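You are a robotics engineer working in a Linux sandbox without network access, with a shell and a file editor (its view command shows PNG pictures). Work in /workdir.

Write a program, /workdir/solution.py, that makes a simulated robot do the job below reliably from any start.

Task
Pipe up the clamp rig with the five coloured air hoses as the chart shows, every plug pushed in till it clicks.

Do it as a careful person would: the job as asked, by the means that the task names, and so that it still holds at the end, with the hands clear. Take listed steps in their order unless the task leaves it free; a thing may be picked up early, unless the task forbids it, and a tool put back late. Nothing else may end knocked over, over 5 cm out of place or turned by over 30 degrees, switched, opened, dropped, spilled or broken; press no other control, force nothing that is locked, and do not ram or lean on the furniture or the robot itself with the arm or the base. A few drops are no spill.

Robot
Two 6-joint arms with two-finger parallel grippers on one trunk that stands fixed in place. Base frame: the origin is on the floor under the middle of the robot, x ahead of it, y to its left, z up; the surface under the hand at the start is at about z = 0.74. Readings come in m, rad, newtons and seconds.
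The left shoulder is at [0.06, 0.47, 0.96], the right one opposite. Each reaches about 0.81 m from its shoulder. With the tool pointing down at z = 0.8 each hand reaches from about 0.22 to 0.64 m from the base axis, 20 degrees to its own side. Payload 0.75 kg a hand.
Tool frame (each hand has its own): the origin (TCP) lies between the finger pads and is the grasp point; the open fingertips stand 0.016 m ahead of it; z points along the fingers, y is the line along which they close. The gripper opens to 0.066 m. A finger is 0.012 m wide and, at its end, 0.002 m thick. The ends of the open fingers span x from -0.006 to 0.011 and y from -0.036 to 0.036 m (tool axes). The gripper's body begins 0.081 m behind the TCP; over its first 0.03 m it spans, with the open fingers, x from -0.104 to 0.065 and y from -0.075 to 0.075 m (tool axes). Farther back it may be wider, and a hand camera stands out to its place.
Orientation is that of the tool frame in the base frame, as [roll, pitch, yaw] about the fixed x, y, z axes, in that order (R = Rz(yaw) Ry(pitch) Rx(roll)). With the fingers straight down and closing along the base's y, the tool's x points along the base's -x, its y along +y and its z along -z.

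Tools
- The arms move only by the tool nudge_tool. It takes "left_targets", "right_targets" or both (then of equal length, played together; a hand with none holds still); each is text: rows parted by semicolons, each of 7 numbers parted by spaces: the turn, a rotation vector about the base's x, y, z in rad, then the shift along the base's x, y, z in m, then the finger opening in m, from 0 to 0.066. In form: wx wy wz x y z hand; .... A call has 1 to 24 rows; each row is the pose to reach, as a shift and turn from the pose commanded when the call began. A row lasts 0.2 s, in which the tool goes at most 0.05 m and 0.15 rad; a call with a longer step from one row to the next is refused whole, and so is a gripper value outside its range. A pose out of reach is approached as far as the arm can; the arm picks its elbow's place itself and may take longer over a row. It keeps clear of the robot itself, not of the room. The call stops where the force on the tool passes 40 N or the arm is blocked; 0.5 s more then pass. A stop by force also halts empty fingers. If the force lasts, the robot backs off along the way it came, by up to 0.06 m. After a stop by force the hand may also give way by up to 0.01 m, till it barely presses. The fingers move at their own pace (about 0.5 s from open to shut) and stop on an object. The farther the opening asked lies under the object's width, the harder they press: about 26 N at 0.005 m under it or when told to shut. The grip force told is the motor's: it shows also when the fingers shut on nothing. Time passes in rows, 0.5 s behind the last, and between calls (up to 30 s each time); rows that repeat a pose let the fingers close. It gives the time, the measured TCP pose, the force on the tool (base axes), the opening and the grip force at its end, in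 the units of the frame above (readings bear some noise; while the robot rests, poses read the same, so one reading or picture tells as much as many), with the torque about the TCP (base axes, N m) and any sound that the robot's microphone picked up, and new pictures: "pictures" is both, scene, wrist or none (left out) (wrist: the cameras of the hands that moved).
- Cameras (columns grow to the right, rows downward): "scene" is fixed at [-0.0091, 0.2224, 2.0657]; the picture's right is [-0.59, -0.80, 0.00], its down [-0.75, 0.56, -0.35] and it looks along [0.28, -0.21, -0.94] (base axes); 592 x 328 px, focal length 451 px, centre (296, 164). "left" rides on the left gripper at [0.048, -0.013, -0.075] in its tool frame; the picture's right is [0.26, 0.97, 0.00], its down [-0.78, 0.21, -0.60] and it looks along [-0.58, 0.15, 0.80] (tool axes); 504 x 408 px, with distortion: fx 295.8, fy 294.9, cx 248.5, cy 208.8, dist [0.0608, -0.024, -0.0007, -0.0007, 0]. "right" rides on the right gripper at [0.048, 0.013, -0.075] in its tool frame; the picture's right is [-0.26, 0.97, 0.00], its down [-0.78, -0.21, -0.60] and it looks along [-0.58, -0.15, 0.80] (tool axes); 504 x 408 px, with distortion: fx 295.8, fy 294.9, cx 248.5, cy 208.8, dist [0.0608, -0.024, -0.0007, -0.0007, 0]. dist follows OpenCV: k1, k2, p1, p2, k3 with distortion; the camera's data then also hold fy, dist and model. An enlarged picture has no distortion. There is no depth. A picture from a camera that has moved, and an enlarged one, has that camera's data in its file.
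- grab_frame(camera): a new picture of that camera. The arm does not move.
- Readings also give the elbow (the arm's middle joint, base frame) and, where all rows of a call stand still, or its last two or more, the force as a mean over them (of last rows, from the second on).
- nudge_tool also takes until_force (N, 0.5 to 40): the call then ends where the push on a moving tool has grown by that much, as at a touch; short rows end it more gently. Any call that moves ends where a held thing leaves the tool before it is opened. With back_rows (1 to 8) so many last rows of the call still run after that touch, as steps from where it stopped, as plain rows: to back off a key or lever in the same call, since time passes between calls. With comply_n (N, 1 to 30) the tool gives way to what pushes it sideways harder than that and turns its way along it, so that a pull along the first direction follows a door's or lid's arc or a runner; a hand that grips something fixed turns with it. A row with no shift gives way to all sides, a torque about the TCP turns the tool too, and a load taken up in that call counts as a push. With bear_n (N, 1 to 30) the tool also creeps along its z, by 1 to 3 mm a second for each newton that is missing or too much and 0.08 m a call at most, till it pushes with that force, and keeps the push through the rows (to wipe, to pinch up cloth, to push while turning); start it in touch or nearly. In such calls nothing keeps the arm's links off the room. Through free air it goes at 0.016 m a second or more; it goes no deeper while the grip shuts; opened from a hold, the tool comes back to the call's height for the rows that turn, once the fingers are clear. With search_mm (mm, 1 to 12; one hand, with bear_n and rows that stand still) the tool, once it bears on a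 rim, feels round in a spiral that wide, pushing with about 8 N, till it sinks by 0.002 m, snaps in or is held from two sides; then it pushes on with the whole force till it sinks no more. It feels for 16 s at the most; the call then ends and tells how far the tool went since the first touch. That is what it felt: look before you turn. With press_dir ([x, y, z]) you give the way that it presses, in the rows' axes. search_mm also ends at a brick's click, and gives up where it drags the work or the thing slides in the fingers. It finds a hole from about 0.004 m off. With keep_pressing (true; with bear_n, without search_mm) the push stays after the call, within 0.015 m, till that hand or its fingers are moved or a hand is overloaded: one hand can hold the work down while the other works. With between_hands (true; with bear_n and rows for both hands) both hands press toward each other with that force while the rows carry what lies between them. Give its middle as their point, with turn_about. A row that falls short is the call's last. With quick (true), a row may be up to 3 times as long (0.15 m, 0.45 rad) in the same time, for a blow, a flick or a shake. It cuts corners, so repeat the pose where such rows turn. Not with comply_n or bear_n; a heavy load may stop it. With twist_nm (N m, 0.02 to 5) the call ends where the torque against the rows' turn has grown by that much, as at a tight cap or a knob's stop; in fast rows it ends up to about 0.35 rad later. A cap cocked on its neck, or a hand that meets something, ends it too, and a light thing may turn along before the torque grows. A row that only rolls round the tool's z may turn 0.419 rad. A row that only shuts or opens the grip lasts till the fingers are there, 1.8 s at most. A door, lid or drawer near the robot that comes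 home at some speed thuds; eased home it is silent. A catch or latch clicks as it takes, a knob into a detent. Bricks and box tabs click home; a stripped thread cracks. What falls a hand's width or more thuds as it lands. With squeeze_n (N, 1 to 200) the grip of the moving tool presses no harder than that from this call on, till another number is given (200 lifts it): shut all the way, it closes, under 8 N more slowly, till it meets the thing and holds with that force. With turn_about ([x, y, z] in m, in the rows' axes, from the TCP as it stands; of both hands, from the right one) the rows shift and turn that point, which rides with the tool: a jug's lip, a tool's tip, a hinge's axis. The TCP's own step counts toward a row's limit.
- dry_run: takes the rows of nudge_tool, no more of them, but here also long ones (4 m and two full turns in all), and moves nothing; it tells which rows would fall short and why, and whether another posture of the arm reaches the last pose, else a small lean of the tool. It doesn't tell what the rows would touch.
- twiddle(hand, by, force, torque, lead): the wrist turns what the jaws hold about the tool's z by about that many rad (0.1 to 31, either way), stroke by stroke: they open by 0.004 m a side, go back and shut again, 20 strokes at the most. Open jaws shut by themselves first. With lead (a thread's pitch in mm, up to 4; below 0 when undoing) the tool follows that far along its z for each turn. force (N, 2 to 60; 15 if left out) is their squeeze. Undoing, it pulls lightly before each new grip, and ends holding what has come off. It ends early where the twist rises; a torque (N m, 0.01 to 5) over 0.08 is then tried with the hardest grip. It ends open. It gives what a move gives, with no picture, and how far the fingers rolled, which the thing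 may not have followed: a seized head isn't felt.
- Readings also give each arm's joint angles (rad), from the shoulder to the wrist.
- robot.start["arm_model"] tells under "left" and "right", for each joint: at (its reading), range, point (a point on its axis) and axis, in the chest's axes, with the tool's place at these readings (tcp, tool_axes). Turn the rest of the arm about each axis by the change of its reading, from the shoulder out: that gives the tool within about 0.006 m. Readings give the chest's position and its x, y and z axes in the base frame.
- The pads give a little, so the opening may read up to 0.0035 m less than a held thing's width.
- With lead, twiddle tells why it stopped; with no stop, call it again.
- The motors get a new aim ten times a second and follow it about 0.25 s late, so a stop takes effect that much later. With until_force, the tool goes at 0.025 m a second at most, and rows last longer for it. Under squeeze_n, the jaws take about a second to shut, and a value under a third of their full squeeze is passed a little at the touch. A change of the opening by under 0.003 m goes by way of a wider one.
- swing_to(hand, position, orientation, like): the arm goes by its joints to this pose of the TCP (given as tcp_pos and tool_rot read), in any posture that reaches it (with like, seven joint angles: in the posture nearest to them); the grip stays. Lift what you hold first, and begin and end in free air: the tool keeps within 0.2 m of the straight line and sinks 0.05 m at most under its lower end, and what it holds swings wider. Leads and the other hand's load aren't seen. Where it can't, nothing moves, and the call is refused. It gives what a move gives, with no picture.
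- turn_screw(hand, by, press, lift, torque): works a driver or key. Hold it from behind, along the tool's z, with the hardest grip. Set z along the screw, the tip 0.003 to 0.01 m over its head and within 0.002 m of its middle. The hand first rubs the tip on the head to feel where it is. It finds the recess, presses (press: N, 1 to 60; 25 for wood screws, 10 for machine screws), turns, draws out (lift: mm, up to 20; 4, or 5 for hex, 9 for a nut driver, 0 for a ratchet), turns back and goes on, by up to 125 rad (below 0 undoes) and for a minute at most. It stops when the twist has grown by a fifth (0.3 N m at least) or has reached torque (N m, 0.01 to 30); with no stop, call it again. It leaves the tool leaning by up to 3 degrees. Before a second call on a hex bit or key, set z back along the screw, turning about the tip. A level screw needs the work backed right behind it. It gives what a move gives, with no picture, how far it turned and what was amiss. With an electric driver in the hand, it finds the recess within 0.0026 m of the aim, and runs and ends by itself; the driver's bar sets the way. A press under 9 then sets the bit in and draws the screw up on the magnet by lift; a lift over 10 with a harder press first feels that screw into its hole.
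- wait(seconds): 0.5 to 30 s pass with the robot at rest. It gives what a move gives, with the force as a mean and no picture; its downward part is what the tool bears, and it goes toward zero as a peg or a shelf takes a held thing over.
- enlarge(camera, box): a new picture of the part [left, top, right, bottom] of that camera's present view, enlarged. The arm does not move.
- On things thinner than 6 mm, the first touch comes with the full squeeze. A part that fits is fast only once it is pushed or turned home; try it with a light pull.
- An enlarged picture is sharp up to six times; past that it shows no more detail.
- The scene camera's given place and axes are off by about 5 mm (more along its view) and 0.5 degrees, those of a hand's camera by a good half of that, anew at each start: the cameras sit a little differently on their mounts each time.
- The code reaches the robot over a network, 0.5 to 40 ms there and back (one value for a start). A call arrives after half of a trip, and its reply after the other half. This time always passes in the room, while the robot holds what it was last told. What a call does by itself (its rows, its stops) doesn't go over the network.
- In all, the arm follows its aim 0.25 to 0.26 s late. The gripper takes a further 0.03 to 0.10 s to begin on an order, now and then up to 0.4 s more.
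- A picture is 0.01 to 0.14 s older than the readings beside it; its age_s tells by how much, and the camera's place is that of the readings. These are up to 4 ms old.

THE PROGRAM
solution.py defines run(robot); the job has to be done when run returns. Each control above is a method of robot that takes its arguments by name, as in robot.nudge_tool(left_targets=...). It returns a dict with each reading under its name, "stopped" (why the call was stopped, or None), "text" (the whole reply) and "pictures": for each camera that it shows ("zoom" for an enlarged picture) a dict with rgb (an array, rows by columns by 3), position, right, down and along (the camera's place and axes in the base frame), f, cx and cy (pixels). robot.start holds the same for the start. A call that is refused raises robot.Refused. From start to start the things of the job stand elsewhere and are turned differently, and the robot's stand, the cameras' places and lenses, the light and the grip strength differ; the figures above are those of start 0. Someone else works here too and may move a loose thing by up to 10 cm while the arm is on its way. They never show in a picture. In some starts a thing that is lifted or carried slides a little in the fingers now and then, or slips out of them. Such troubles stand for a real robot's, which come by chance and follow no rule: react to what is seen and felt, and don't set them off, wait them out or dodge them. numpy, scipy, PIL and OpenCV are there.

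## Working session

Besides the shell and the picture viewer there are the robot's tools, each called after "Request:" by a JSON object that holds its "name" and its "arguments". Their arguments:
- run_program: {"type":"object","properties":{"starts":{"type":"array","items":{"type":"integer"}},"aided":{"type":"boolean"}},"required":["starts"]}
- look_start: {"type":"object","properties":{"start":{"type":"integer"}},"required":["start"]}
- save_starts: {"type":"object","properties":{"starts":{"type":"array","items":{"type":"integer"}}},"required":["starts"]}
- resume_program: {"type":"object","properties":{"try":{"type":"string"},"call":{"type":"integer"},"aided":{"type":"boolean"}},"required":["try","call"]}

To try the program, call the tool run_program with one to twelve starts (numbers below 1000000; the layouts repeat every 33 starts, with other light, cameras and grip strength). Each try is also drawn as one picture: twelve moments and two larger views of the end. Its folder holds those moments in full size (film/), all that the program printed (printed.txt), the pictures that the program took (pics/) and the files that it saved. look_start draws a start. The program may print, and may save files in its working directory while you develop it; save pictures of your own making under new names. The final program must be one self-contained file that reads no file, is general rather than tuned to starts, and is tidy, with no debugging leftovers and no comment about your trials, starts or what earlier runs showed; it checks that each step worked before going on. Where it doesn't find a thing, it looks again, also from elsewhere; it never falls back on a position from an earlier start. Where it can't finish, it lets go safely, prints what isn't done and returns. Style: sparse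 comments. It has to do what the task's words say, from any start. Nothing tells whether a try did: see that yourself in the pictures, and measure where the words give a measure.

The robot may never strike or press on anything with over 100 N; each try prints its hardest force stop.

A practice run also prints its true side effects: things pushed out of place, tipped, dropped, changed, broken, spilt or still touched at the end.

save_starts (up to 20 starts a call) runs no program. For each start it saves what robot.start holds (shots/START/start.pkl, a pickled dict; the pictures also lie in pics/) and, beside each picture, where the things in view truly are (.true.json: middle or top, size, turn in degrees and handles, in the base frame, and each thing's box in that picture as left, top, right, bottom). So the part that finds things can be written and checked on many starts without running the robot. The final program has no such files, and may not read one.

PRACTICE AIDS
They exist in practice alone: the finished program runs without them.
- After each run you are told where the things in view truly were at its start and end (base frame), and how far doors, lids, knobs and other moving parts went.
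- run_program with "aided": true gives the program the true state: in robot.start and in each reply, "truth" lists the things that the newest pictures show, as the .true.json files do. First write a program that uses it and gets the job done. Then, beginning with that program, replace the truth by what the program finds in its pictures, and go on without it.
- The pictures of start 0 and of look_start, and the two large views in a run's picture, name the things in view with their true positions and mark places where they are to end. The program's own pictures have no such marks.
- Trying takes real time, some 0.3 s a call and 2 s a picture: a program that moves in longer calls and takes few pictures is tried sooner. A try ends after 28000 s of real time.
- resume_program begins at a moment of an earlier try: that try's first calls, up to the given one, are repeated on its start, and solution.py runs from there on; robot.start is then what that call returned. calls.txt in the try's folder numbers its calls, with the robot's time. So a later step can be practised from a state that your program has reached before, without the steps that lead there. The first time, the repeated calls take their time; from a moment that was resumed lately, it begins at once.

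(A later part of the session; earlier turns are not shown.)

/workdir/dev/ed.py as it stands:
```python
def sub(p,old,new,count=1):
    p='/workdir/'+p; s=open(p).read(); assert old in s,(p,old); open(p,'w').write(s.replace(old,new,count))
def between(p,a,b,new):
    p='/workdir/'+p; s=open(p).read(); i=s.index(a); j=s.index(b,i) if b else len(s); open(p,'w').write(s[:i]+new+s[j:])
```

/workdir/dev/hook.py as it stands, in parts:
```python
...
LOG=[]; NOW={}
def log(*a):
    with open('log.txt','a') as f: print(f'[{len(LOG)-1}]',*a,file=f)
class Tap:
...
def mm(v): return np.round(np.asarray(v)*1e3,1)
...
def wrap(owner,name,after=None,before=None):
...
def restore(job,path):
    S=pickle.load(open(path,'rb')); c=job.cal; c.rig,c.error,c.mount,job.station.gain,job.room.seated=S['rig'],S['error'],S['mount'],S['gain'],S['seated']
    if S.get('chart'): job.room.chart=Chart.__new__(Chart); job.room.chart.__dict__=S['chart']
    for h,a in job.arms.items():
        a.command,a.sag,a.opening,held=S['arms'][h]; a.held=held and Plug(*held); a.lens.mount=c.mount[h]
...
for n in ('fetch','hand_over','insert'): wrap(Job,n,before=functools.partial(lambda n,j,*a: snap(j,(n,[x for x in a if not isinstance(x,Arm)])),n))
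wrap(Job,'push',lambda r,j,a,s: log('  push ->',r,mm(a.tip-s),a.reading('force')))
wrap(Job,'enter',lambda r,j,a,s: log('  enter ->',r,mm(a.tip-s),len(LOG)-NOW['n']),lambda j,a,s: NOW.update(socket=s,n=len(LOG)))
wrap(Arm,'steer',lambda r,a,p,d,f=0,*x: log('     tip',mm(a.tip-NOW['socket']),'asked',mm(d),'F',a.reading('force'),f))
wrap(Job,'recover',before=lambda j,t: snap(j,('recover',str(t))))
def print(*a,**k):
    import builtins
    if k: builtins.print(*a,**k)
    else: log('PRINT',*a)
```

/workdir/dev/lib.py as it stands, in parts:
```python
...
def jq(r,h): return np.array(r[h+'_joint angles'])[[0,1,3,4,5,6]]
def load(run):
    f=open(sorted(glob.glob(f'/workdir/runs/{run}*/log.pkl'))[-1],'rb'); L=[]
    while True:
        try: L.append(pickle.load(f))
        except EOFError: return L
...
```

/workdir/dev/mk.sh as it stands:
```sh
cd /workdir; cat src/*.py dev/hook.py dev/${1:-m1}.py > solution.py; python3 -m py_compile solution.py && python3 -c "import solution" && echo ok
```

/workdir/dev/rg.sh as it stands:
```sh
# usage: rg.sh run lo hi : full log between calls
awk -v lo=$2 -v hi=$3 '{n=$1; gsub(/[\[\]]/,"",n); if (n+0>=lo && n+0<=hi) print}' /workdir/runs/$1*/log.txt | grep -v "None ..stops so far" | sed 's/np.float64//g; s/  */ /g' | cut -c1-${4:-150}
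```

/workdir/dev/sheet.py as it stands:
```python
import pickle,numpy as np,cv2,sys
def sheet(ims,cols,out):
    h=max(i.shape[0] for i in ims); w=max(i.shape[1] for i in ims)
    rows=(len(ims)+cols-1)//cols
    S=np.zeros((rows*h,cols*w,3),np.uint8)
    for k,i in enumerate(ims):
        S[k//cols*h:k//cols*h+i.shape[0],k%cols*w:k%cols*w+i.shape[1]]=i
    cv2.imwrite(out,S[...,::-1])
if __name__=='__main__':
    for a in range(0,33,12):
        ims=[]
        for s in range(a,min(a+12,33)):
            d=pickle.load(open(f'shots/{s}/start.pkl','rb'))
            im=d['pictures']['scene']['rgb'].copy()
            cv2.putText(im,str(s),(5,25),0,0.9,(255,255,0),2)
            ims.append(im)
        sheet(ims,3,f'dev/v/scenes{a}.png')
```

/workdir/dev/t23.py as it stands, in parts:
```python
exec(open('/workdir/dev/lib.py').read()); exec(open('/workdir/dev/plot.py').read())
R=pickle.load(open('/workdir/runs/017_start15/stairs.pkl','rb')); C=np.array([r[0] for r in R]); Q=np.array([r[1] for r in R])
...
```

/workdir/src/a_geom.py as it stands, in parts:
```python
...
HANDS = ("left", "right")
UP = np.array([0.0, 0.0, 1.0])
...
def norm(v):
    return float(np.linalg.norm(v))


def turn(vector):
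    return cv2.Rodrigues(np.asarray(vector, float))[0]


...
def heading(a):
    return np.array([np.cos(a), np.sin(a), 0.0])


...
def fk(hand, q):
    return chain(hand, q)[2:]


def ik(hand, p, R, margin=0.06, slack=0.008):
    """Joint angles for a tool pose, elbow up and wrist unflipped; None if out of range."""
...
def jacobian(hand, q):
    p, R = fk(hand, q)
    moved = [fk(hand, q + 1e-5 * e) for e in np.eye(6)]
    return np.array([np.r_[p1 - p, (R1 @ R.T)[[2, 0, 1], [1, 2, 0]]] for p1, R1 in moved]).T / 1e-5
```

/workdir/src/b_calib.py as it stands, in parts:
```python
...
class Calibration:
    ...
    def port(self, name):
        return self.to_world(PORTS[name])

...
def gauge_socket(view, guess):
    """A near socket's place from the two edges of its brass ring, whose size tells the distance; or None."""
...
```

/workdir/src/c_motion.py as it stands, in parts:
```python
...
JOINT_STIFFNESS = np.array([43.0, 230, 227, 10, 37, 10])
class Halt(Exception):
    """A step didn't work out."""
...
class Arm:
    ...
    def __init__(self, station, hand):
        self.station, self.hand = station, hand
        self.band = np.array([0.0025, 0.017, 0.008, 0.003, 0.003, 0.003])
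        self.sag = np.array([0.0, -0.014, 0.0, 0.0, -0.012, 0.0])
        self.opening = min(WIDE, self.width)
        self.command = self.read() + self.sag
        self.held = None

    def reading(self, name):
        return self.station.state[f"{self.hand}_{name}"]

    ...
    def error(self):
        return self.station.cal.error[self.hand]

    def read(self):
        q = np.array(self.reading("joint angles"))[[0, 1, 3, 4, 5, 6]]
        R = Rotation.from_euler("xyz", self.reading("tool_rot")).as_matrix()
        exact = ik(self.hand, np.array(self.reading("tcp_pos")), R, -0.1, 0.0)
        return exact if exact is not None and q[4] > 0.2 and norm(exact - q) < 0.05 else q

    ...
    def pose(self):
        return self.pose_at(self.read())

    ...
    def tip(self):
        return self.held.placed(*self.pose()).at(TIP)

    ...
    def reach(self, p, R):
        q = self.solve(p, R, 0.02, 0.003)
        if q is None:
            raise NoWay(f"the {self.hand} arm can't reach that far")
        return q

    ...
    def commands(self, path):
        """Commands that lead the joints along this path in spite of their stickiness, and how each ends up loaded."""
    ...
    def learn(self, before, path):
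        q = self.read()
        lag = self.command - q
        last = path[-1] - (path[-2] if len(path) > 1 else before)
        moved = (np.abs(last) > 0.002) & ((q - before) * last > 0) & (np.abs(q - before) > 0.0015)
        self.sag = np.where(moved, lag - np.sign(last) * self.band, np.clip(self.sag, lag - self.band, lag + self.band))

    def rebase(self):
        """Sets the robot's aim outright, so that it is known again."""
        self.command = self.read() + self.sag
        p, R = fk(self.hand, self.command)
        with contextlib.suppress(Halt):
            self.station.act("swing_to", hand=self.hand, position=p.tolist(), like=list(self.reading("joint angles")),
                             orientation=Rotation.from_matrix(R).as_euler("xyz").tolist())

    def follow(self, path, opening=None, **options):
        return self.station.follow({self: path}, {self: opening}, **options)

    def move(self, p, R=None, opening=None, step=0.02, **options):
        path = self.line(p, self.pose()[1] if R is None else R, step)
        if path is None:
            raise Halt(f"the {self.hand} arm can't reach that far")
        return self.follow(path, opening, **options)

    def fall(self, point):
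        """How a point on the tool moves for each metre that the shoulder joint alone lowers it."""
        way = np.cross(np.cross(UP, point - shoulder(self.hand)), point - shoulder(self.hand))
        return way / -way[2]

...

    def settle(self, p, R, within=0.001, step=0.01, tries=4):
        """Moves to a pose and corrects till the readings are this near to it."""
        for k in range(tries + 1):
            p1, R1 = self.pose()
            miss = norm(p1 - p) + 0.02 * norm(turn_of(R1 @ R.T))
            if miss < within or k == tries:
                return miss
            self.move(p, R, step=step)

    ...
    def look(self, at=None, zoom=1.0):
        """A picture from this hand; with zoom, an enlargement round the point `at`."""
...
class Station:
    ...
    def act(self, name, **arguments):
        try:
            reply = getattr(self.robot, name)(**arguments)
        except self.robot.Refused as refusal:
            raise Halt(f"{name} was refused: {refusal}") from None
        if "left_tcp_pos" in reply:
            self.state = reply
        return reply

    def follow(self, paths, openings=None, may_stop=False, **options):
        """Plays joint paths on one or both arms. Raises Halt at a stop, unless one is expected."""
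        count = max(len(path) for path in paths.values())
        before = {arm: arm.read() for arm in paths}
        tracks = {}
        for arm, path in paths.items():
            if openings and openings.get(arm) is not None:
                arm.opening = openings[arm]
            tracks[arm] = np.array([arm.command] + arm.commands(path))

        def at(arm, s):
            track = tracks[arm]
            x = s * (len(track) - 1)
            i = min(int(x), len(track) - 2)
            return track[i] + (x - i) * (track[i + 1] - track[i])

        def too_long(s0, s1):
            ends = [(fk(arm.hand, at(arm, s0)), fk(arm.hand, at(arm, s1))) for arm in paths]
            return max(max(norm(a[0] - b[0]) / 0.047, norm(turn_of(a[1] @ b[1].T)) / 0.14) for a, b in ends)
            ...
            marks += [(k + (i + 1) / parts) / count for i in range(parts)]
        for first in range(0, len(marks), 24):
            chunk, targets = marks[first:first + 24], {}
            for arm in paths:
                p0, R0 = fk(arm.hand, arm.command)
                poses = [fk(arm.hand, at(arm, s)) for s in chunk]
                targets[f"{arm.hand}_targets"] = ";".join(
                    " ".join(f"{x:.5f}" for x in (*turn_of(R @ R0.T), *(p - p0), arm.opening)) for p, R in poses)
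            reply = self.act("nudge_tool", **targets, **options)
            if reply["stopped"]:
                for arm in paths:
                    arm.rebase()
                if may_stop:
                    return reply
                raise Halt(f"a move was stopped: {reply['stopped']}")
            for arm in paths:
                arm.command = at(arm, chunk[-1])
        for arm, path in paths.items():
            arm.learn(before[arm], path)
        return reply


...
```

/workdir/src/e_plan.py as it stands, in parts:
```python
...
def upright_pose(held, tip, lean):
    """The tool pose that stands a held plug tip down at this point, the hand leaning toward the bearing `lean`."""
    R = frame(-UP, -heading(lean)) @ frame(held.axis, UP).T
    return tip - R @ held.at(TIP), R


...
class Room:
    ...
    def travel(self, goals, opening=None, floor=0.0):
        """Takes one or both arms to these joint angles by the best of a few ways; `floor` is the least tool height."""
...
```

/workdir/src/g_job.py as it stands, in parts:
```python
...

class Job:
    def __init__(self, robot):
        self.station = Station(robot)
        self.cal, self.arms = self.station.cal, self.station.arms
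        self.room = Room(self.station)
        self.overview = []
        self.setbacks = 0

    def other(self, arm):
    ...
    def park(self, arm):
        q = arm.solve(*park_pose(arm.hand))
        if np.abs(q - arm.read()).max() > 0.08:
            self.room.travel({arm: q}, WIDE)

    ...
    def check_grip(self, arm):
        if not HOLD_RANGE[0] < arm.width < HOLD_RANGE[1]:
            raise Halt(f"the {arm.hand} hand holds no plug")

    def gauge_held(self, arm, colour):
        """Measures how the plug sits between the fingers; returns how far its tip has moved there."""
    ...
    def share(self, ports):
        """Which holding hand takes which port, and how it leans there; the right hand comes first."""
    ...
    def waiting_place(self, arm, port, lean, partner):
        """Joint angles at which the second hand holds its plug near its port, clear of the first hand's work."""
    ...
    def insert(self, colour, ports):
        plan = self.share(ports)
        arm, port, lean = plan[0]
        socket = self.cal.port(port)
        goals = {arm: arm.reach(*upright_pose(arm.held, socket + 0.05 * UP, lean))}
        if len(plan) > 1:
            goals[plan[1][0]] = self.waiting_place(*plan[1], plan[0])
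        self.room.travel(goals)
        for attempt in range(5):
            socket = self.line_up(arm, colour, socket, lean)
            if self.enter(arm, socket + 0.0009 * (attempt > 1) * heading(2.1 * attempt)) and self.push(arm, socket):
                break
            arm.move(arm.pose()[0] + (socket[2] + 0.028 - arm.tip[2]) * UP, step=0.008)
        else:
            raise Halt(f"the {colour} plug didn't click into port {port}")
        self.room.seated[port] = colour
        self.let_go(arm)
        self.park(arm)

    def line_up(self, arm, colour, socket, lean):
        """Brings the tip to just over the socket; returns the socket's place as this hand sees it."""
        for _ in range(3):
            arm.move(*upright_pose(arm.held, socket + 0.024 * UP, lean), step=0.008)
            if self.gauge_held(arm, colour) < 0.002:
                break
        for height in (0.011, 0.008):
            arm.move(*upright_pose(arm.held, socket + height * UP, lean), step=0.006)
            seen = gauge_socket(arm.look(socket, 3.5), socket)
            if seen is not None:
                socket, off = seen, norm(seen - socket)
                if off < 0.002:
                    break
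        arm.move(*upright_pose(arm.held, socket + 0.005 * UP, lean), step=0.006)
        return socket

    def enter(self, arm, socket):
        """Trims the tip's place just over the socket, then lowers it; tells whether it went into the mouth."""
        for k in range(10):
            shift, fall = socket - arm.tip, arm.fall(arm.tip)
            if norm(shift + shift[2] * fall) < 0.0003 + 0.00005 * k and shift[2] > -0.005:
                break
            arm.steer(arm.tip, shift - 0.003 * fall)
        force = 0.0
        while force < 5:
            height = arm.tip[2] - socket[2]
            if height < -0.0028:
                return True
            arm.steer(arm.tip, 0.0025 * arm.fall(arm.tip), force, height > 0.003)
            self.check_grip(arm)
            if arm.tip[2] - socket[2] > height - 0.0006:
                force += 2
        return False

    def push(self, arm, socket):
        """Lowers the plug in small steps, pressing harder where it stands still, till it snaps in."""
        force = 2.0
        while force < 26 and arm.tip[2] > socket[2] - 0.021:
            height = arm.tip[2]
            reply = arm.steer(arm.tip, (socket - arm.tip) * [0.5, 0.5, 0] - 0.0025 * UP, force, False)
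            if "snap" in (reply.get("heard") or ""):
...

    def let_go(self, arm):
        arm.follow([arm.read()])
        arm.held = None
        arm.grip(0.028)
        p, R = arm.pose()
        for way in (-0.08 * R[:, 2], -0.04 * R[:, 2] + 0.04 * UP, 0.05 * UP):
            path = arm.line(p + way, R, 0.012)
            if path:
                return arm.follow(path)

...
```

```bash
cd /workdir && cat > /tmp/e.py <<'E'
import sys; sys.path.insert(0,'/workdir/dev')
from ed import *
between('src/c_motion.py','    def fall(self, point):','    def settle(','')
between('src/c_motion.py','    def follow(self, paths, openings=None','        def at(arm, s):','''    def follow(self, paths, openings=None):
        """Leads one or both arms along joint paths."""
        before = {arm: arm.read() for arm in paths}
        for arm, opening in (openings or {}).items():
            arm.opening = arm.opening if opening is None else opening
        reply = self.play({arm: arm.commands(path) for arm, path in paths.items()})
        for arm, path in paths.items():
            arm.learn(before[arm], path)
        return reply

    def play(self, paths):
        """Sends joint commands as rows of tool poses."""
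        count = max(len(path) for path in paths.values())
        tracks = {arm: np.array([arm.command, *path]) for arm, path in paths.items()}

''')
sub('src/c_motion.py','''**targets, **options)
            if reply["stopped"]:
                for arm in paths:
                    arm.rebase()
                if may_stop:
                    return reply
''','''**targets)
            if reply["stopped"]:
                for arm in paths:
                    arm.rebase()
''')
sub('src/c_motion.py','''        for arm, path in paths.items():
            arm.learn(before[arm], path)
        return reply


def joint_line''','''        return reply


def joint_line''')
sub('src/c_motion.py','''    def follow(self, path, opening=None, **options):
        return self.station.follow({self: path}, {self: opening}, **options)

    def move(self, p, R=None, opening=None, step=0.02, **options):''','''    def follow(self, path, opening=None):
        return self.station.follow({self: path}, {self: opening})

    def move(self, p, R=None, opening=None, step=0.02):''')
sub('src/c_motion.py','return self.follow(path, opening, **options)','return self.follow(path, opening)')
sub('src/c_motion.py','0.017, 0.008, 0.003','0.017, 0.010, 0.003')
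sub('src/g_job.py','''class Job:''','''class Stroke:
    """The way down into a socket. Each joint keeps its direction along it, so that its lag repeats and can be learnt."""

    def __init__(self, arm, socket, lean):
        self.arm, self.socket, self.lean = arm, socket, lean
        self.way = np.where(self.at(0.0) < self.at(0.02) - 1e-4, -1, 1)
        self.lag = arm.sag + self.way * arm.band

    def at(self, height):
        return self.arm.reach(*upright_pose(self.arm.held, self.socket + height * UP, self.lean))

    @property
    def height(self):
        return self.arm.tip[2] - self.socket[2]

    @property
    def miss(self):
        return norm((self.arm.tip - self.socket)[:2])

    def run_up(self, height):
        """Draws back a little and comes down to this height."""
        arm, top = self.arm, self.at(height + 0.014)
        slack = self.way * np.maximum(2.6 * arm.band + 0.006 - np.abs(top - self.at(height)), 0)
        rising = self.lag - 2 * self.way * arm.band
        rows = [self.at(height + 0.007) + rising, top + self.lag - slack, top + self.lag - slack]
        arm.station.play({arm: rows + [self.at(height + above) + self.lag for above in (0.008, 0.004, 0.0015, 0.0)]})
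        self.lag = arm.command - arm.read()
        arm.sag = self.lag - self.way * arm.band

    def press(self, step, force):
        """One step down, with the joints set to bear this force straight from below."""
        arm = self.arm
        J = jacobian(arm.hand, arm.read() + arm.error[:6])
        lift = J[2] + np.cross(J[3:].T, arm.tip - arm.pose()[0])[:, 2]
        return arm.station.play({arm: [self.at(self.height - step) + self.lag - force * lift / JOINT_STIFFNESS]})


class Job:''')
between('src/g_job.py','        for attempt in range(5):','        else:\n            raise Halt(f"the {colour} plug didn\'t click','''        for attempt in range(5):
            stroke = self.line_up(arm, colour, socket, lean)
            socket = stroke.socket
            stroke.socket = socket + 0.0009 * (attempt > 1) * heading(2.1 * attempt)
            if self.enter(stroke) and self.push(stroke):
                break
            arm.move(arm.pose()[0] + (socket[2] + 0.028 - arm.tip[2]) * UP, step=0.008)
''')
between('src/g_job.py','    def line_up(','    def let_go(','''    def line_up(self, arm, colour, socket, lean):
        """Brings the tip to just over the socket, as this hand sees both."""
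        for _ in range(3):
            arm.move(*upright_pose(arm.held, socket + 0.024 * UP, lean), step=0.008)
            if self.gauge_held(arm, colour) < 0.002:
                break
        stroke = Stroke(arm, socket, lean)
        for height in (0.011, 0.008, 0.008):
            stroke.run_up(height)
            seen = gauge_socket(arm.look(stroke.socket, 3.5), stroke.socket)
            if seen is not None:
                stroke.socket = seen
                if stroke.miss < 0.002:
                    break
        return stroke

    def enter(self, stroke):
        """Tells whether the tip went into the socket's mouth."""
        for k in range(6):
            stroke.run_up(0.003)
            if stroke.miss < 0.0004 + 0.0001 * k:
                break
        force = 0.0
        while force < 5:
            height = stroke.height
            if height < -0.0028:
                return True
            stroke.press(0.002, force)
            self.check_grip(stroke.arm)
            if stroke.height > height - 0.0007:
                force += 2
        return False

    def push(self, stroke):
        """Lowers the plug in small steps, pressing harder where it stands still, till it snaps in."""
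        force = 2.0
        while force < 26 and stroke.height > -0.021:
            height = stroke.height
            if "snap" in (stroke.press(0.0025, force).get("heard") or ""):
                return True
            self.check_grip(stroke.arm)
            if stroke.height > height - 0.001:
                force += 3
        return False

''')
between('dev/hook.py',"wrap(Job,'push'","wrap(Job,'recover'",'''wrap(Job,'push',lambda r,j,s: log('  push ->',r,mm(s.arm.tip-s.socket),s.arm.reading('force')))
wrap(Job,'enter',lambda r,j,s: log('  enter ->',r,mm(s.arm.tip-s.socket),len(LOG)-NOW['n']),lambda j,s: NOW.update(n=len(LOG)))
wrap(Stroke,'press',lambda r,s,d,f: log('     tip',mm(s.arm.tip-s.socket),'F',s.arm.reading('force'),f,'dq',mm(s.arm.read()-s.at(s.height)).round()))
wrap(Stroke,'run_up',lambda r,s,h: log('     run',mm(s.arm.tip-s.socket),mm(h),'lag',mm(s.lag).round()))
''')
E
python3 /tmp/e.py; grep -n "may_stop\|\.follow(\|\.move(" src/f_survey.py; cat > dev/e10.py <<'E'
def run(robot):
    job=Job(Tap(robot)); restore(job,'/workdir/runs/016_start15/state74.pkl'); st=job.station
    try:
        job.insert('red','SP')
        job.insert('red',[p for p in 'SP' if p not in job.room.seated])
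    except Exception: log(traceback.format_exc())
    job.station.act('grab_frame',camera='scene'); log('END',NOW['t'])
E
sh dev/mk.sh e10
```

```text
15:        arm.move(arm.pose()[0] * [1, 1, 0] + [0, 0, 1.06], opening=WIDE, step=0.04)
16:        arm.follow(joint_line(arm.read(), arm.solve(*park_pose(arm.hand))))
25:            arm.follow(joint_line(arm.read(), q))
44:                arm.follow(joint_line(arm.read(), q))
57:        arm.follow(joint_line(arm.read(), arm.solve(*park_pose(hand))))
ok
```

Request:
{"name": "resume_program", "arguments": {"try": "016_start15", "call": 74, "aided": true}}

```text
start 15: the program ran to its end; ended at 195 s after 49 calls; force stops 0; side effects: none; picture: runs/019_start15/film.png
truly, at the start (base frame, m): red air hose middle [0.378, -0.298, 0.744]; red hose plug middle [0.276, -0.342, 0.747], turned -167.0 degrees; red hose plug middle [0.267, -0.301, 0.747], turned -167.0 degrees; blue air hose middle [0.512, 0.275, 0.744]; blue hose plug middle [0.4, 0.264, 0.747], turned 174.0 degrees; blue hose plug middle [0.404, 0.306, 0.747], turned 176.0 degrees; yellow air hose middle [0.428, -0.464, 0.744]; yellow hose plug middle [0.323, -0.422, 0.747], turned 147.0 degrees; yellow hose plug middle [0.346, -0.387, 0.747], turned 148.0 degrees; green air hose middle [0.385, 0.165, 0.744]; green hose plug middle [0.274, 0.192, 0.747], turned 145.0 degrees; green hose plug middle [0.299, 0.226, 0.747], turned 144.0 degrees; white air hose middle [0.317, -0.069, 0.744]; white hose plug middle [0.284, 0.038, 0.747], turned 95.0 degrees; white hose plug middle [0.325, 0.042, 0.747], turned 97.0 degrees
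truly, at the end (base frame, m): red air hose middle [0.526, 0.047, 0.914]; red hose plug middle [0.518, 0.011, 0.8], turned 10.0 degrees; red hose plug middle [0.517, 0.095, 0.811], turned 1.0 degrees; blue air hose middle [0.512, 0.275, 0.744]; blue hose plug middle [0.4, 0.264, 0.747], turned 174.0 degrees; blue hose plug middle [0.404, 0.306, 0.747], turned 176.0 degrees; yellow air hose middle [0.428, -0.464, 0.744]; yellow hose plug middle [0.323, -0.422, 0.747], turned 147.0 degrees; yellow hose plug middle [0.346, -0.387, 0.747], turned 148.0 degrees; green air hose middle [0.385, 0.165, 0.744]; green hose plug middle [0.274, 0.192, 0.747], turned 145.0 degrees; green hose plug middle [0.299, 0.226, 0.747], turned 144.0 degrees; white air hose middle [0.317, -0.069, 0.744]; white hose plug middle [0.284, 0.038, 0.747], turned 96.0 degrees; white hose plug middle [0.325, 0.043, 0.747], turned 97.0 degrees
```

```bash
cd /workdir && sh dev/rg.sh 019 0 100
```

```text
[2] == ('insert', ['red', 'SP']) t 136.9 cpu 1
[2] share [('right', 'P', (-158.5)), ('left', 'S', (165.8))]
[5] held right tip [27.4 0.4 28.4] slant 52.0 y 0.2 s=0.59 w=13.3 | [516.6 11.8 833.2] tilt 2 az -143 s=0.59 err [-3.4 -0.2 -0.8] ttilt 2
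[6] run [ 0.8 0.1 11.1] 11.0 lag [ 1. -6. -1. 14. 1. -17.]
[7] socket [-1. 0. 0.2]
[8] run [-2.2 -2.4 0.2] 3.0 lag [ 1. -4. -10. 0. 1. -2.]
[9] run [1.9 1.6 5.3] 3.0 lag [-0. -8. 3. -3. -7. 4.]
[10] run [-0.2 -0.7 2.4] 3.0 lag [ 1. -7. 0. -4. -5. -2.]
[11] run [-0. -0.1 3.1] 3.0 lag [ 1. -5. -6. 13. 1. -13.]
[12] tip [-1.5 -1. -2.1] F [-4.0, -5.3, 3.7] 0.0 dq [ -1. -6. 10. 5. -6. -10.]
[13] tip [-1.5 -0.5 -4.5] F [-7.9, -10.2, 7.0] 0.0 dq [ 0. -4. 5. 9. -2. -17.]
[13] enter -> True [-1.5 -0.5 -4.5] 6
[14] tip [-1.4 -0.7 -7.1] F [-6.0, -8.0, 9.1] 2.0 dq [-0. -4. 4. 14. -0. -8.]
[15] tip [-1.3 -0.7 -8. ] F [-9.6, -12.4, 12.7] 2.0 dq [-0. -4. 4. 15. -0. -8.]
[16] tip [-1.6 -0.7 -8.5] F [-5.8, -8.9, 12.3] 5.0 dq [ -1. -4. 0. 34. 2. -12.]
[17] tip [-1.5 -0.7 -9. ] F [0.5, -1.4, 14.2] 8.0 dq [-2. -4. -0. 37. 3. -4.]
[18] reply nudge_tool None ['heard: snap']
[18] tip [ -2.9 -0.9 -12.9] F [6.6, 3.3, 15.5] 11.0 dq [ -2. -7. 1. 61. 2. -12.]
[18] push -> True [ -2.9 -0.9 -12.9] [6.6, 3.3, 15.5]
[22] == ('insert', ['red', ['S']]) t 166.0 cpu 3
[22] share [('left', 'S', (165.8))]
[25] held left tip [33. 0.1 25.6] slant 49.4 y 0.8 s=0.64 w=13.1 | [512.9 98.9 842.2] tilt 3 az 170 s=0.64 err [-1.1 1.9 -0.8] ttilt 3
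[27] held left tip [33. 0.1 25.6] slant 49.5 y 0.8 s=0.63 w=13.1 | [516.6 94.2 845.6] tilt 0 az 158 s=0.63 err [-1.4 1.2 -0.4] ttilt 0
[28] run [0.1 2.2 7.5] 11.0 lag [ 2. -7. -3. 5. -1. -9.]
[29] socket [-0.9 0.5 -0.7]
[30] run [ 0. -0.7 4. ] 3.0 lag [-0. -7. 2. -9. -5. 6.]
[31] run [-0.2 0.7 2.2] 3.0 lag [ 1. -7. 1. -9. -4. 9.]
[32] run [-0.2 -0.2 2.8] 3.0 lag [ 0. -7. -1. -3. -4. 1.]
[33] tip [-0.3 -0.1 -0. ] F [-2.4, 1.6, 2.9] 0.0 dq [ 1. -0. 1. -2. 1. 4.]
[34] tip [-0.3 -0.5 -1.4] F [-1.2, -0.2, 3.9] 0.0 dq [ 1. 0. 1. -6. 2. 9.]
[35] tip [-0. -0.5 -1.7] F [-1.6, 0.0, 3.6] 0.0 dq [ 2. 0. 3. -20. 1. 23.]
[36] tip [-0.6 -0.3 -2.8] F [0.1, -0.4, 5.1] 2.0 dq [ 0. -1. -0. 9. -1. -1.]
[36] enter -> True [-0.6 -0.3 -2.8] 7
[37] tip [-0.6 -0.3 -3.2] F [-0.6, 0.2, 6.1] 2.0 dq [ 0. -1. -0. 8. -1. -1.]
[38] tip [-1.3 0. -5.7] F [1.3, -1.7, 7.0] 5.0 dq [-1. -3. 2. 16. -3. -0.]
[39] tip [-1.3 -0.3 -7.1] F [-0.6, 1.7, 10.5] 5.0 dq [ 0. -2. 1. 16. -2. 3.]
[40] tip [-1. -0.4 -7.3] F [0.6, -0.8, 11.6] 5.0 dq [ 0. -2. 3. 1. -1. 19.]
[41] tip [-1.9 -0.1 -8.5] F [1.6, 0.0, 15.6] 8.0 dq [-1. -4. 4. 18. -3. 13.]
[42] tip [-2.3 -0. -9. ] F [0.7, -1.2, 14.8] 8.0 dq [-2. -6. 4. 29. -7. 8.]
[43] tip [ -2.6 -0.2 -10.2] F [5.5, -3.9, 14.9] 11.0 dq [-2. -6. 4. 35. -7. 11.]
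[44] reply nudge_tool None ['heard: snap']
[44] tip [ -2.7 -0.3 -10.9] F [5.7, -4.1, 14.5] 11.0 dq [-2. -7. 6. 29. -8. 18.]
[44] push -> True [ -2.7 -0.3 -10.9] [5.7, -4.1, 14.5]
[49] END 195.2
```

```bash
cd /workdir && cat > dev/t25.py <<'E'
exec(open('/workdir/dev/lib.py').read())
L=load('019')
np.set_printoptions(precision=1,suppress=True,linewidth=200,floatmode='fixed')
S=pickle.load(open('runs/016_start15/state74.pkl','rb'))
pose={h:fk(h,S['arms'][h][0]) for h in HANDS}
for i,(n,k,r) in enumerate(L):
    if n!='nudge_tool': continue
    for h in HANDS:
        if h+'_targets' not in k: continue
        row=np.array(k[h+'_targets'].split(';')[-1].split(),float); p,R=pose[h]; pose[h]=p+row[3:6],turn(row[:3])@R
        if (h=='right' and 5<i<19) or (h=='left' and 27<i<45):
            c=ik(h,*pose[h]); raw=jq(r,h); q=ik(h,np.array(r[h+'_tcp_pos']),Rotation.from_euler('xyz',r[h+'_tool_rot']).as_matrix())
            tau=jacobian(h,q).T@np.r_[r[h+'_force'],r[h+'_ft_torque']]
            print(i,h[0],'c-raw',(c-raw)*1e3,'c-ik',(c-q)*1e3,'tau/k',-tau/JOINT_STIFFNESS*1e3,r['t'], q.round(2) if i in(6,28) else '')
print(L[9][1]); print(L[9][2]['text'])
E
python3 dev/t25.py
```

```text
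6 r c-raw [  1.0  -7.9   1.9   6.5   0.5 -10.9] c-ik [  0.7  -6.2  -1.4  13.6   0.8 -17.4] tau/k [-4.2  7.0  7.2 28.3  6.9 -0.3] 144.9 [ 0.9  0.8  1.3 -1.1  0.5  1.5]
8 r c-raw [ 0.4 -5.3 -6.5 -6.2 -1.8  3.5] c-ik [  1.1  -3.7 -10.3   0.1   1.2  -1.8] tau/k [  6.8   8.1   2.1  18.1 -12.4   5.8] 147.2 
9 r c-raw [ 0.7 -9.8  5.5 -7.6 -4.4  9.1] c-ik [-0.2 -7.7  3.1 -3.2 -6.8  4.5] tau/k [-10.5  12.0   9.6  36.9   8.6  -0.5] 149.1 
10 r c-raw [ 1.5 -8.8  0.9 -5.9 -4.5  1.4] c-ik [ 0.9 -6.8  0.1 -4.0 -5.3 -2.0] tau/k [10.3 10.8  6.5 25.6 -5.2 -2.3] 151.0 
11 r c-raw [  2.6  -5.9  -5.0  13.3   3.0 -12.1] c-ik [  1.4  -4.7  -6.4  12.8   0.5 -12.8] tau/k [-7.6 10.5  9.8 34.0  9.1 -3.8] 153.0 
12 r c-raw [  1.1  -7.1 -11.6  14.7   7.5 -10.7] c-ik [  2.2  -5.0 -15.6  18.7   9.0 -15.1] tau/k [ 13.8   7.0  -1.7  12.3 -23.4   7.7] 153.8 
13 r c-raw [  1.1  -1.8 -10.1   2.0   3.8   7.1] c-ik [  0.9  -1.4 -11.2   4.4   2.9   3.3] tau/k [ 20.9  12.0  -4.6 -14.6 -37.5  -0.3] 154.5 
14 r c-raw [ 1.1  3.5 -6.1 12.3  2.4 -3.3] c-ik [ 1.5  4.7 -7.0 13.8  1.5 -5.5] tau/k [ 19.7  19.4   2.4  19.8 -31.1   3.6] 155.2 
15 r c-raw [ 1.1  7.7 -4.5  7.5  0.6  3.4] c-ik [ 1.7  8.0 -7.0  7.5  0.4  1.5] tau/k [ 24.4  26.1   1.2  17.0 -44.2   6.0] 156.0 
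16 r c-raw [ 3.1 16.1  4.4  5.4 -3.3  9.7] c-ik [ 2.4 17.4  1.5  8.9 -1.8  6.3] tau/k [ 26.1  29.2   8.2  57.8 -27.9   9.0] 156.7 
17 r c-raw [ 3.1 23.8 10.5 23.0 -2.5  1.6] c-ik [ 2.9 26.2  7.1 26.8 -1.1 -2.2] tau/k [ 21.0  40.1  23.4 123.1  -6.6  10.7] 157.4 
18 r c-raw [ 4.1 28.4 15.5 30.8  2.2 -1.0] c-ik [ 3.5 30.9 12.1 36.1  2.5 -6.8] tau/k [ 36.6  49.0  35.6 175.3  12.5   7.3] 158.2 
28 l c-raw [ 1.1 -7.5 -0.7 -2.8 -1.0 -0.6] c-ik [ 1.6 -6.9 -3.0  5.3 -0.8 -9.0] tau/k [ 5.3  6.4  4.0 10.3 -6.7 -5.5] 172.8 [ 0.8  0.6  1.6 -1.3  0.4  1.7]
30 l c-raw [ -0.4  -7.6   4.2 -12.0  -3.9  10.9] c-ik [-0.2 -7.0  2.1 -8.6 -5.3  5.8] tau/k [-2.9  7.3  6.5 24.8  0.3  0.4] 175.1 
31 l c-raw [  0.9  -7.6   2.3 -12.8  -3.3  13.7] c-ik [ 0.6 -7.3  0.6 -9.4 -4.5  8.8] tau/k [ 3.5  5.5  4.2  9.9 -2.5 -7.0] 177.0 
32 l c-raw [-0.3 -7.9  0.8 -5.6 -4.6  2.7] c-ik [ 0.0 -7.3 -0.9 -2.6 -4.2  1.1] tau/k [ 4.8  7.0  3.6 13.2 -7.6 -2.3] 179.1 
33 l c-raw [-0.9 -9.4 -0.3 -3.2 -5.3 -0.6] c-ik [-0.8 -8.8 -2.2  3.9 -4.6 -7.0] tau/k [  1.1   5.7   0.4  -5.3 -11.4  -6.6] 179.8 
34 l c-raw [-0.9 -8.3  0.1 -1.8 -4.7 -2.6] c-ik [-1.4 -6.3 -1.5 -0.0 -6.0 -5.1] tau/k [-7.5  9.1  4.7 14.3 -6.4 -1.6] 180.5 
35 l c-raw [-0.9 -5.4 -1.8  4.6 -5.3 -6.4] c-ik [ -1.7  -4.2  -3.6   9.6  -6.4 -13.1] tau/k [-8.6  7.9  3.4  7.7 -6.7 -1.7] 181.3 
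36 l c-raw [-0.9  0.3  1.4  1.7 -3.0  4.0] c-ik [-0.0  0.6  2.4 -2.9 -4.8  7.0] tau/k [ 1.5 13.2  8.6 36.2 -9.3  0.5] 182.0 
37 l c-raw [-0.9  1.8  1.5 -5.2 -3.4 10.5] c-ik [-0.0  3.2  2.5 -8.9 -5.0 13.4] tau/k [ 1.3 15.2  8.8 31.6 -9.7 -4.0] 182.7 
38 l c-raw [-0.9  7.2  6.3 13.3 -4.7  0.4] c-ik [ 0.6  8.5  4.8 12.1 -4.9  1.2] tau/k [-4.6 19.0 14.2 64.3 -4.0  7.2] 183.4 
39 l c-raw [-0.9  8.6  6.4  6.2 -5.7  3.2] c-ik [ 0.0 10.2  5.8  6.0 -6.7  3.7] tau/k [ 15.6  25.6  13.8  54.0 -18.3  -1.1] 184.2 
40 l c-raw [-0.9 11.6  4.4 12.7 -6.4 -2.7] c-ik [-0.4 12.5  3.7 15.5 -7.7 -6.1] tau/k [  1.2  29.4  19.0  71.6 -12.3   0.4] 184.9 
41 l c-raw [ 1.1 19.6  9.1 16.1 -5.2  2.0] c-ik [ 0.6 20.1  7.8 21.4 -8.0 -5.9] tau/k [ 18.6  40.4  26.2 108.9 -22.4   2.2] 185.6 
42 l c-raw [ 3.1 22.1  9.1  0.8 -3.1 10.0] c-ik [ 2.3 23.3  7.1  6.7 -3.7  3.0] tau/k [ -1.3  38.3  25.1  93.4 -12.7  -3.9] 186.4 
43 l c-raw [ 3.1 27.8 13.8 17.4 -4.0 -1.0] c-ik [ 2.4 29.7 12.2 20.6 -4.9 -4.5] tau/k [ 12.2  41.6  33.0 124.6  -9.1  -4.5] 187.1 
44 l c-raw [ 3.1 30.4 11.7 18.4 -4.3 -3.2] c-ik [  2.1  31.0  10.5  24.2  -4.8 -10.1] tau/k [ 12.5  40.6  32.6 122.0 -10.0  -5.2] 187.8 
{'right_targets': '0.04804 -0.03843 -0.01156 0.00918 0.00523 0.03966 0.00000;0.05207 -0.04096 -0.01679 0.01380 0.00372 0.04497 0.00000;0.05207 -0.04096 -0.01679 0.01380 0.00372 0.04497 0.00000;0.00952 -0.00836 -0.00248 0.00176 0.00193 0.01078 0.00000;0.00954 -0.00860 -0.00261 0.00183 0.00196 0.00680 0.00000;0.00956 -0.00876 -0.00269 0.00187 0.00197 0.00431 0.00000;0.00956 -0.00885 -0.00273 0.00189 0.00198 0.00282 0.00000'}
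t: 149.1
left_tcp_pos: [0.4568, 0.1642, 0.9546]
left_tool_rot: [-3.066, 0.806, 2.979]
left_force: [4.2, -4.7, -2.6]
left_ft_torque: [0.14, 0.07, 0.1]
left_width: 0.0131
left_finger_force: 31.6
left_joint angles: [0.806, 0.182, 0.0, 1.92, -0.923, 0.485, 1.326]
left_elbow: [0.1364, 0.3885, 1.2423]
right_tcp_pos: [0.518, 0.007, 0.8377]
right_tool_rot: [3.098, 0.909, -2.845]
right_force: [1.3, 2.6, 3.8]
right_ft_torque: [-0.1, 0.02, -0.12]
right_width: 0.0133
right_finger_force: 31.4
right_joint angles: [0.937, 0.855, 0.0, 1.246, -1.143, 0.497, 1.513]
right_elbow: [0.219, -0.255, 1.1109]
right joints allow a turn about the tool's z of: [1.571, -4.538]
chest position: [0.0, 0.0002, 0.9599]
chest axes: [[1.0, 0.0, 0.0], [0.0, 1.0, 0.0], [0.0, 0.0, 1.0]]
```

```bash
cd /workdir && cat > dev/e11.py <<'E'
def run(robot):
    job=Job(Tap(robot)); restore(job,'/workdir/runs/016_start15/state74.pkl'); st=job.station
    plan=job.share('SP'); arm,port,lean=plan[0]; sock=job.cal.port(port)+.012*UP
    job.room.travel({arm:arm.reach(*upright_pose(arm.held,sock+.04*UP,lean)),plan[1][0]:job.waiting_place(*plan[1],plan[0])})
    s=Stroke(arm,sock,lean); s.lag=np.array([1,-7,1,-3,-5,2])*1e-3
    log('dq/dz',mm(s.at(0)-s.at(.01)))
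    def show(tag): log(tag,mm(arm.tip-sock),'lag',mm(arm.command-arm.read()).round(),'raw',mm(arm.command-np.array(arm.reading('joint angles'))[[0,1,3,4,5,6]]).round(),arm.reading('force'),arm.reading('ft_torque'))
    slack=s.way*np.array([.008,.02,.02,0,0,0])
    def go(rows): st.play({arm:[r+s.lag for r in rows]})
    for i in range(5):
        go([s.at(.02)-slack]*2+[s.at(h) for h in (.008,.004,.0015,0)]); show('fast')
    for i in range(5):
        go([s.at(.02)-slack]*2+[s.at(.02*k)-slack*k*k for k in np.linspace(1,0,15)[1:]**1.5]); show('slow')
    for i in range(4): go([s.at(-.001*i-.001)]); show('step')
    for i in range(5):
        go([s.at(.02)-slack]*2+[s.at(.02*k)-slack*k*k for k in np.linspace(1,0,15)[1:]**1.5]+[s.at(0)]*3); show('slow+3')
    for i in range(4): go([s.at(-.001*i-.001)]*3); show('step3')
E
sh dev/mk.sh e11
```

```text
ok
```

Request:
{"name": "resume_program", "arguments": {"try": "016_start15", "call": 74, "aided": true}}

```text
start 15: the program ran to its end; ended at 198 s after 26 calls; force stops 0; side effects: ar red hose a is still touched; ar red hose b is still touched; ar red hose a does not stay where it was left; picture: runs/020_start15/film.png
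truly, at the start (base frame, m): red air hose middle [0.378, -0.298, 0.744]; red hose plug middle [0.276, -0.342, 0.747], turned -167.0 degrees; red hose plug middle [0.267, -0.301, 0.747], turned -167.0 degrees; blue air hose middle [0.512, 0.275, 0.744]; blue hose plug middle [0.4, 0.264, 0.747], turned 174.0 degrees; blue hose plug middle [0.404, 0.306, 0.747], turned 176.0 degrees; yellow air hose middle [0.428, -0.464, 0.744]; yellow hose plug middle [0.323, -0.422, 0.747], turned 147.0 degrees; yellow hose plug middle [0.346, -0.387, 0.747], turned 148.0 degrees; green air hose middle [0.385, 0.165, 0.744]; green hose plug middle [0.274, 0.192, 0.747], turned 145.0 degrees; green hose plug middle [0.299, 0.226, 0.747], turned 144.0 degrees; white air hose middle [0.317, -0.069, 0.744]; white hose plug middle [0.284, 0.038, 0.747], turned 95.0 degrees; white hose plug middle [0.325, 0.042, 0.747], turned 97.0 degrees
truly, at the end (base frame, m): red air hose middle [0.505, 0.068, 0.967]; red hose plug middle [0.518, 0.011, 0.818], turned 20.0 degrees; red hose plug middle [0.457, 0.165, 0.937], turned 1.0 degrees; blue air hose middle [0.512, 0.275, 0.744]; blue hose plug middle [0.4, 0.264, 0.747], turned 174.0 degrees; blue hose plug middle [0.404, 0.306, 0.747], turned 176.0 degrees; yellow air hose middle [0.428, -0.464, 0.744]; yellow hose plug middle [0.323, -0.422, 0.747], turned 147.0 degrees; yellow hose plug middle [0.346, -0.387, 0.747], turned 148.0 degrees; green air hose middle [0.385, 0.165, 0.744]; green hose plug middle [0.274, 0.192, 0.747], turned 145.0 degrees; green hose plug middle [0.299, 0.226, 0.747], turned 144.0 degrees; white air hose middle [0.317, -0.069, 0.744]; white hose plug middle [0.284, 0.038, 0.747], turned 96.0 degrees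; white hose plug middle [0.325, 0.043, 0.747], turned 97.0 degrees; hose chart middle [0.804, -0.112, 0.873], turned -96.0 degrees
```

```bash
cd /workdir && sh dev/rg.sh 020 0 100 190
```

```text
[2] share [('right', 'P', (-158.5)), ('left', 'S', (165.8))]
[3] dq/dz [ 0. 18.2 1.8 -31.8 -10. 36.2]
[4] fast [-0.3 -0.6 -0.5] lag [ 3. -6. -0. -14. -2. 16.] raw [ 2. -8. 2. -18. -3. 19.] [-1.6, -0.4, 3.0] [-0.13, 0.06, -0.2]
[5] fast [ 0.5 -0.2 -0.7] lag [ 3. -8. 1. -5. -2. 6.] raw [ 2. -10. 6. -11. -3. 11.] [-0.4, 1.0, 3.3] [-0.11, 0.09, -0.22]
[6] fast [-1.4 -0.8 -0.7] lag [ 0. -3. -11. 10. 1. -10.] raw [ 0. -5. -8. 7. -0. -7.] [-0.3, -0.8, 3.2] [-0.12, 0.05, -0.18]
[7] fast [-0.6 1.7 0.5] lag [ -1. -7. 0. 5. -1. -10.] raw [-1. -8. 2. 3. -2. -7.] [1.8, 2.4, 2.7] [-0.08, 0.04, -0.16]
[8] fast [-1.4 1.3 0.7] lag [ -2. -4. -4. 9. -1. -13.] raw [-1. -6. -1. 3. -2. -7.] [1.5, 3.5, 3.3] [-0.12, 0.1, -0.21]
[9] slow [-1.5 0.6 -1.6] lag [ 0. -8. 0. -11. -2. 12.] raw [ 0. -10. 4. -14. -3. 14.] [-1.8, -1.8, 2.0] [-0.11, -0.07, -0.09]
[10] slow [-1.5 1.2 -0.2] lag [ -0. -6. -0. -10. -1. 9.] raw [ 0. -6. 1. -12. -0. 11.] [-0.2, 0.2, 2.7] [-0.13, 0.07, -0.2]
[11] slow [-0.9 0.7 -0.6] lag [ -1. -8. -1. 6. -4. -10.] raw [-1. -8. -1. 5. -3. -8.] [-0.4, -0.3, 3.4] [-0.14, 0.02, -0.18]
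[12] slow [-1.4 0.4 -1.4] lag [-0. -7. -2. -4. -2. -0.] raw [ 0. -8. 1. -7. -2. 4.] [-2.2, -3.3, 2.8] [0.09, -0.03, 0.12]
[13] slow [-0.3 0.4 -1. ] lag [ 0. -8. -2. 10. -2. -16.] raw [ 0. -10. 1. 5. -3. -12.] [1.6, 3.3, 2.6] [-0.1, 0.02, -0.18]
[14] step [-0.7 0.5 -1.3] lag [ -1. -6. -3. 9. -3. -15.] raw [ 0. -8. 1. 4. -4. -8.] [1.0, 0.6, 4.0] [-0.07, 0.03, -0.15]
[15] step [-0.7 0.3 -2.8] lag [-0. -8. -2. 4. -4. -9.] raw [ 0. -8. -1. 3. -4. -7.] [0.3, -0.3, 4.0] [-0.12, 0.03, -0.2]
[16] step [-1. 0.7 -2.8] lag [ -1. -6. -3. 7. -4. -14.] raw [ -1. -8. -1. 5. -5. -10.] [1.1, 1.7, 3.1] [-0.06, 0.03, -0.14]
[17] step [-1.3 0.2 -4.6] lag [-1. -6. -3. 2. -5. -7.] raw [-1. -8. -1. 1. -6. -6.] [-0.1, -0.3, 3.2] [-0.1, 0.04, -0.16]
[18] slow+3 [-1.8 1.7 -0.2] lag [-0. -5. -4. -4. 4. 2.] raw [ 0. -6. 1. -7. 4. 4.] [0.1, 2.2, 2.5] [-0.07, 0.03, -0.14]
[19] slow+3 [-2.2 -1.2 -4.6] lag [ 1. -10. -3. -14. -4. 12.] raw [ 0. -12. 1. -19. -5. 18.] [-6.1, -8.2, 3.7] [0.05, 0.02, 0.02]
[20] slow+3 [-1.1 0.8 -0.5] lag [ 0. -7. 1. -13. -2. 14.] raw [ 0. -10. 6. -18. -3. 18.] [-0.5, -0.4, 2.8] [-0.08, 0.02, -0.08]
[21] slow+3 [-1.7 0.2 -2.3] lag [ 1. -8. -1. -13. -0. 12.] raw [ 0. -10. 2. -16. -2. 14.] [-1.3, -2.3, 3.2] [0.0, 0.03, -0.01]
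[22] slow+3 [-1.2 -0.3 -2.1] lag [ 0. -8. -1. -8. -4. 6.] raw [ 0. -10. 1. -11. -3. 11.] [-2.7, -4.1, 3.2] [-0.08, -0.01, -0.05]
[23] step3 [-1.1 -0.3 -2.6] lag [ 1. -8. -1. -10. -4. 8.] raw [ 0. -10. 1. -10. -4. 10.] [-1.4, -2.3, 3.5] [-0.11, 0.06, -0.12]
[24] step3 [-1.1 -0.2 -3.5] lag [ 0. -8. 0. -11. -5. 10.] raw [ 0. -10. 1. -10. -4. 12.] [-1.2, -1.4, 4.5] [-0.11, 0.0, -0.13]
[25] step3 [-1.2 -0.3 -5.4] lag [ 0. -9. -1. -8. -4. 7.] raw [ 0. -10. 1. -9. -5. 8.] [-1.8, -1.3, 3.2] [-0.13, 0.0, -0.19]
[26] step3 [-1.4 -0.2 -5.9] lag [ 0. -8. -1. -9. -4. 7.] raw [ 0. -10. 1. -10. -4. 8.] [-1.2, -2.2, 3.3] [-0.12, 0.05, -0.18]
```

```bash
cd /workdir && cat > dev/e12.py <<'E'
def run(robot):
    job=Job(Tap(robot)); restore(job,'/workdir/runs/016_start15/state74.pkl'); st=job.station
    todo='SP'
    for off in ([.003,0,0],[0,.003,0]):
        plan=job.share(todo); arm,port,lean=plan[0]; sock=job.cal.port(port)
        goals={arm:arm.reach(*upright_pose(arm.held,sock+.05*UP,lean))}
        if len(plan)>1: goals[plan[1][0]]=job.waiting_place(*plan[1],plan[0])
        job.room.travel(goals)
        s=job.line_up(arm,'red',sock,lean); sock=s.socket; s.socket=sock+off
        s.run_up(.002)
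        r=st.act('nudge_tool',**{arm.hand+'_targets':'0 0 0 0 0 0 0;0 0 0 0 0 0 0'},bear_n=14,search_mm=5,press_dir=[0,0,-1])
        log('search',mm(arm.tip-sock),arm.reading('force'),r['t'])
        arm.rebase(); log('rebased',mm(arm.tip-sock),arm.reading('force'))
        arm.look(sock,2)
        try: job.gauge_held(arm,'red')
        except Halt as h: log(h)
        log('tip',mm(arm.tip-sock))
        job.room.seated[port]='red'; job.let_go(arm); job.park(arm); todo=[p for p in todo if p!=port]
E
sh dev/mk.sh e12
```

```text
ok
```

Request:
{"name": "resume_program", "arguments": {"try": "016_start15", "call": 74, "aided": true}}

```text
start 15: the program ran to its end; ended at 198 s after 36 calls; force stops 0; side effects: none; picture: runs/021_start15/film.png
truly, at the start (base frame, m): red air hose middle [0.378, -0.298, 0.744]; red hose plug middle [0.276, -0.342, 0.747], turned -167.0 degrees; red hose plug middle [0.267, -0.301, 0.747], turned -167.0 degrees; blue air hose middle [0.512, 0.275, 0.744]; blue hose plug middle [0.4, 0.264, 0.747], turned 174.0 degrees; blue hose plug middle [0.404, 0.306, 0.747], turned 176.0 degrees; yellow air hose middle [0.428, -0.464, 0.744]; yellow hose plug middle [0.323, -0.422, 0.747], turned 147.0 degrees; yellow hose plug middle [0.346, -0.387, 0.747], turned 148.0 degrees; green air hose middle [0.385, 0.165, 0.744]; green hose plug middle [0.274, 0.192, 0.747], turned 145.0 degrees; green hose plug middle [0.299, 0.226, 0.747], turned 144.0 degrees; white air hose middle [0.317, -0.069, 0.744]; white hose plug middle [0.284, 0.038, 0.747], turned 95.0 degrees; white hose plug middle [0.325, 0.042, 0.747], turned 97.0 degrees
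truly, at the end (base frame, m): red air hose middle [0.527, 0.051, 0.918]; red hose plug middle [0.518, 0.012, 0.805], turned 31.0 degrees; red hose plug middle [0.517, 0.096, 0.815], turned -1.0 degrees; blue air hose middle [0.512, 0.275, 0.744]; blue hose plug middle [0.4, 0.264, 0.747], turned 174.0 degrees; blue hose plug middle [0.404, 0.306, 0.747], turned 176.0 degrees; yellow air hose middle [0.428, -0.464, 0.744]; yellow hose plug middle [0.323, -0.422, 0.747], turned 147.0 degrees; yellow hose plug middle [0.346, -0.387, 0.747], turned 148.0 degrees; green air hose middle [0.385, 0.165, 0.744]; green hose plug middle [0.274, 0.192, 0.747], turned 145.0 degrees; green hose plug middle [0.299, 0.226, 0.747], turned 144.0 degrees; white air hose middle [0.317, -0.069, 0.744]; white hose plug middle [0.284, 0.038, 0.747], turned 96.0 degrees; white hose plug middle [0.325, 0.043, 0.747], turned 97.0 degrees
```

```bash
cd /workdir && sh dev/rg.sh 021 0 100 400
```

```text
[2] share [('right', 'P', (-158.5)), ('left', 'S', (165.8))]
[5] held right tip [27.4 0.4 28.3] slant 52.0 y 0.2 s=0.58 w=13.2 | [517.5 13.5 835.7] tilt 1 az -139 s=0.58 err [-3.5 0.5 -1.3] ttilt 2
[6] run [ 1. 2.9 13.2] 11.0 lag [-0. -8. 4. -2. -4. -2.]
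[7] socket [-1.1 -0. 0.3]
[8] run [-0.3 -2. 7.3] 8.0 lag [ 0. -4. -9. 22. -1. -23.]
[9] socket [0.1 0.2 0.1]
[10] run [0.7 1.2 8.6] 8.0 lag [ 1. -7. -1. 7. -1. -5.]
[11] socket [-0. -0.4 -0. ]
[12] run [-0.2 -1.4 0.4] 2.0 lag [ 2. -8. -3. 3. -1. -2.]
[13] reply nudge_tool stopped in row 2 (right hand): it sank and bears again, or is held from two sides; the commanded pose is now the measured one ['the right tool went since the first touch: [-0.0024, 0.0016, -0.0091]', 'stopped in row 2 (right hand): it sank and bears again, or is held from two sides; the commanded pose is now the measured one']
[13] search [ 2.8 1.7 -10. ] [-1.5, -3.5, 1.9] 166.4
[14] rebased [ 2.7 1.6 -10. ] [-2.4, -3.5, -0.5]
[16] held right tip [27.3 -0.5 26.1] slant 56.4 y -0.9 s=0.49 w=13.3 | [518.2 13. 803.7] tilt 3 az -114 s=0.49 err [-1.8 1. -1.3] ttilt 7
[16] tip [ 1.3 0.1 -8.7]
[20] share [('left', 'S', (165.8))]
[23] held left tip [32.3 0.1 26.4] slant 47.5 y 0.9 s=0.63 w=13.1 | [512.1 96.9 841.1] tilt 2 az 172 s=0.63 err [-1.9 1.9 -0.9] ttilt 1
[25] held left tip [32.3 0.1 26.5] slant 47.6 y 0.8 s=0.62 w=13.1 | [517.9 96.7 845.3] tilt 0 az -22 s=0.62 err [-1.1 1.7 -0.7] ttilt 1
[26] run [-1.6 -0.6 9.3] 11.0 lag [ 1. -23. 8. -25. -9. 27.]
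[27] socket [-0.8 0.7 -0.5]
[28] run [ 0. -1. 2.8] 2.0 lag [ 1. -22. 7. -21. -3. 28.]
[29] reply nudge_tool stopped in row 2 (left hand): it sank and bears again, or is held from two sides; the commanded pose is now the measured one ['the left tool went since the first touch: [-0.0034, -0.0006, -0.0079]', 'stopped in row 2 (left hand): it sank and bears again, or is held from two sides; the commanded pose is now the measured one']
[29] search [-0.7 -0.3 -8.2] [-0.6, 1.3, 0.6] 189.7
[30] rebased [-0.4 -0.4 -8. ] [2.6, -2.4, -4.7]
[32] held left tip [34.7 -0.2 23.3] slant 54.9 y 0.1 s=0.58 w=13.1 | [514.4 97.4 813.5] tilt 5 az -176 s=0.58 err [-2.6 1.4 -0.5] ttilt 3
[32] tip [-4.3 0.3 -7.9]
```

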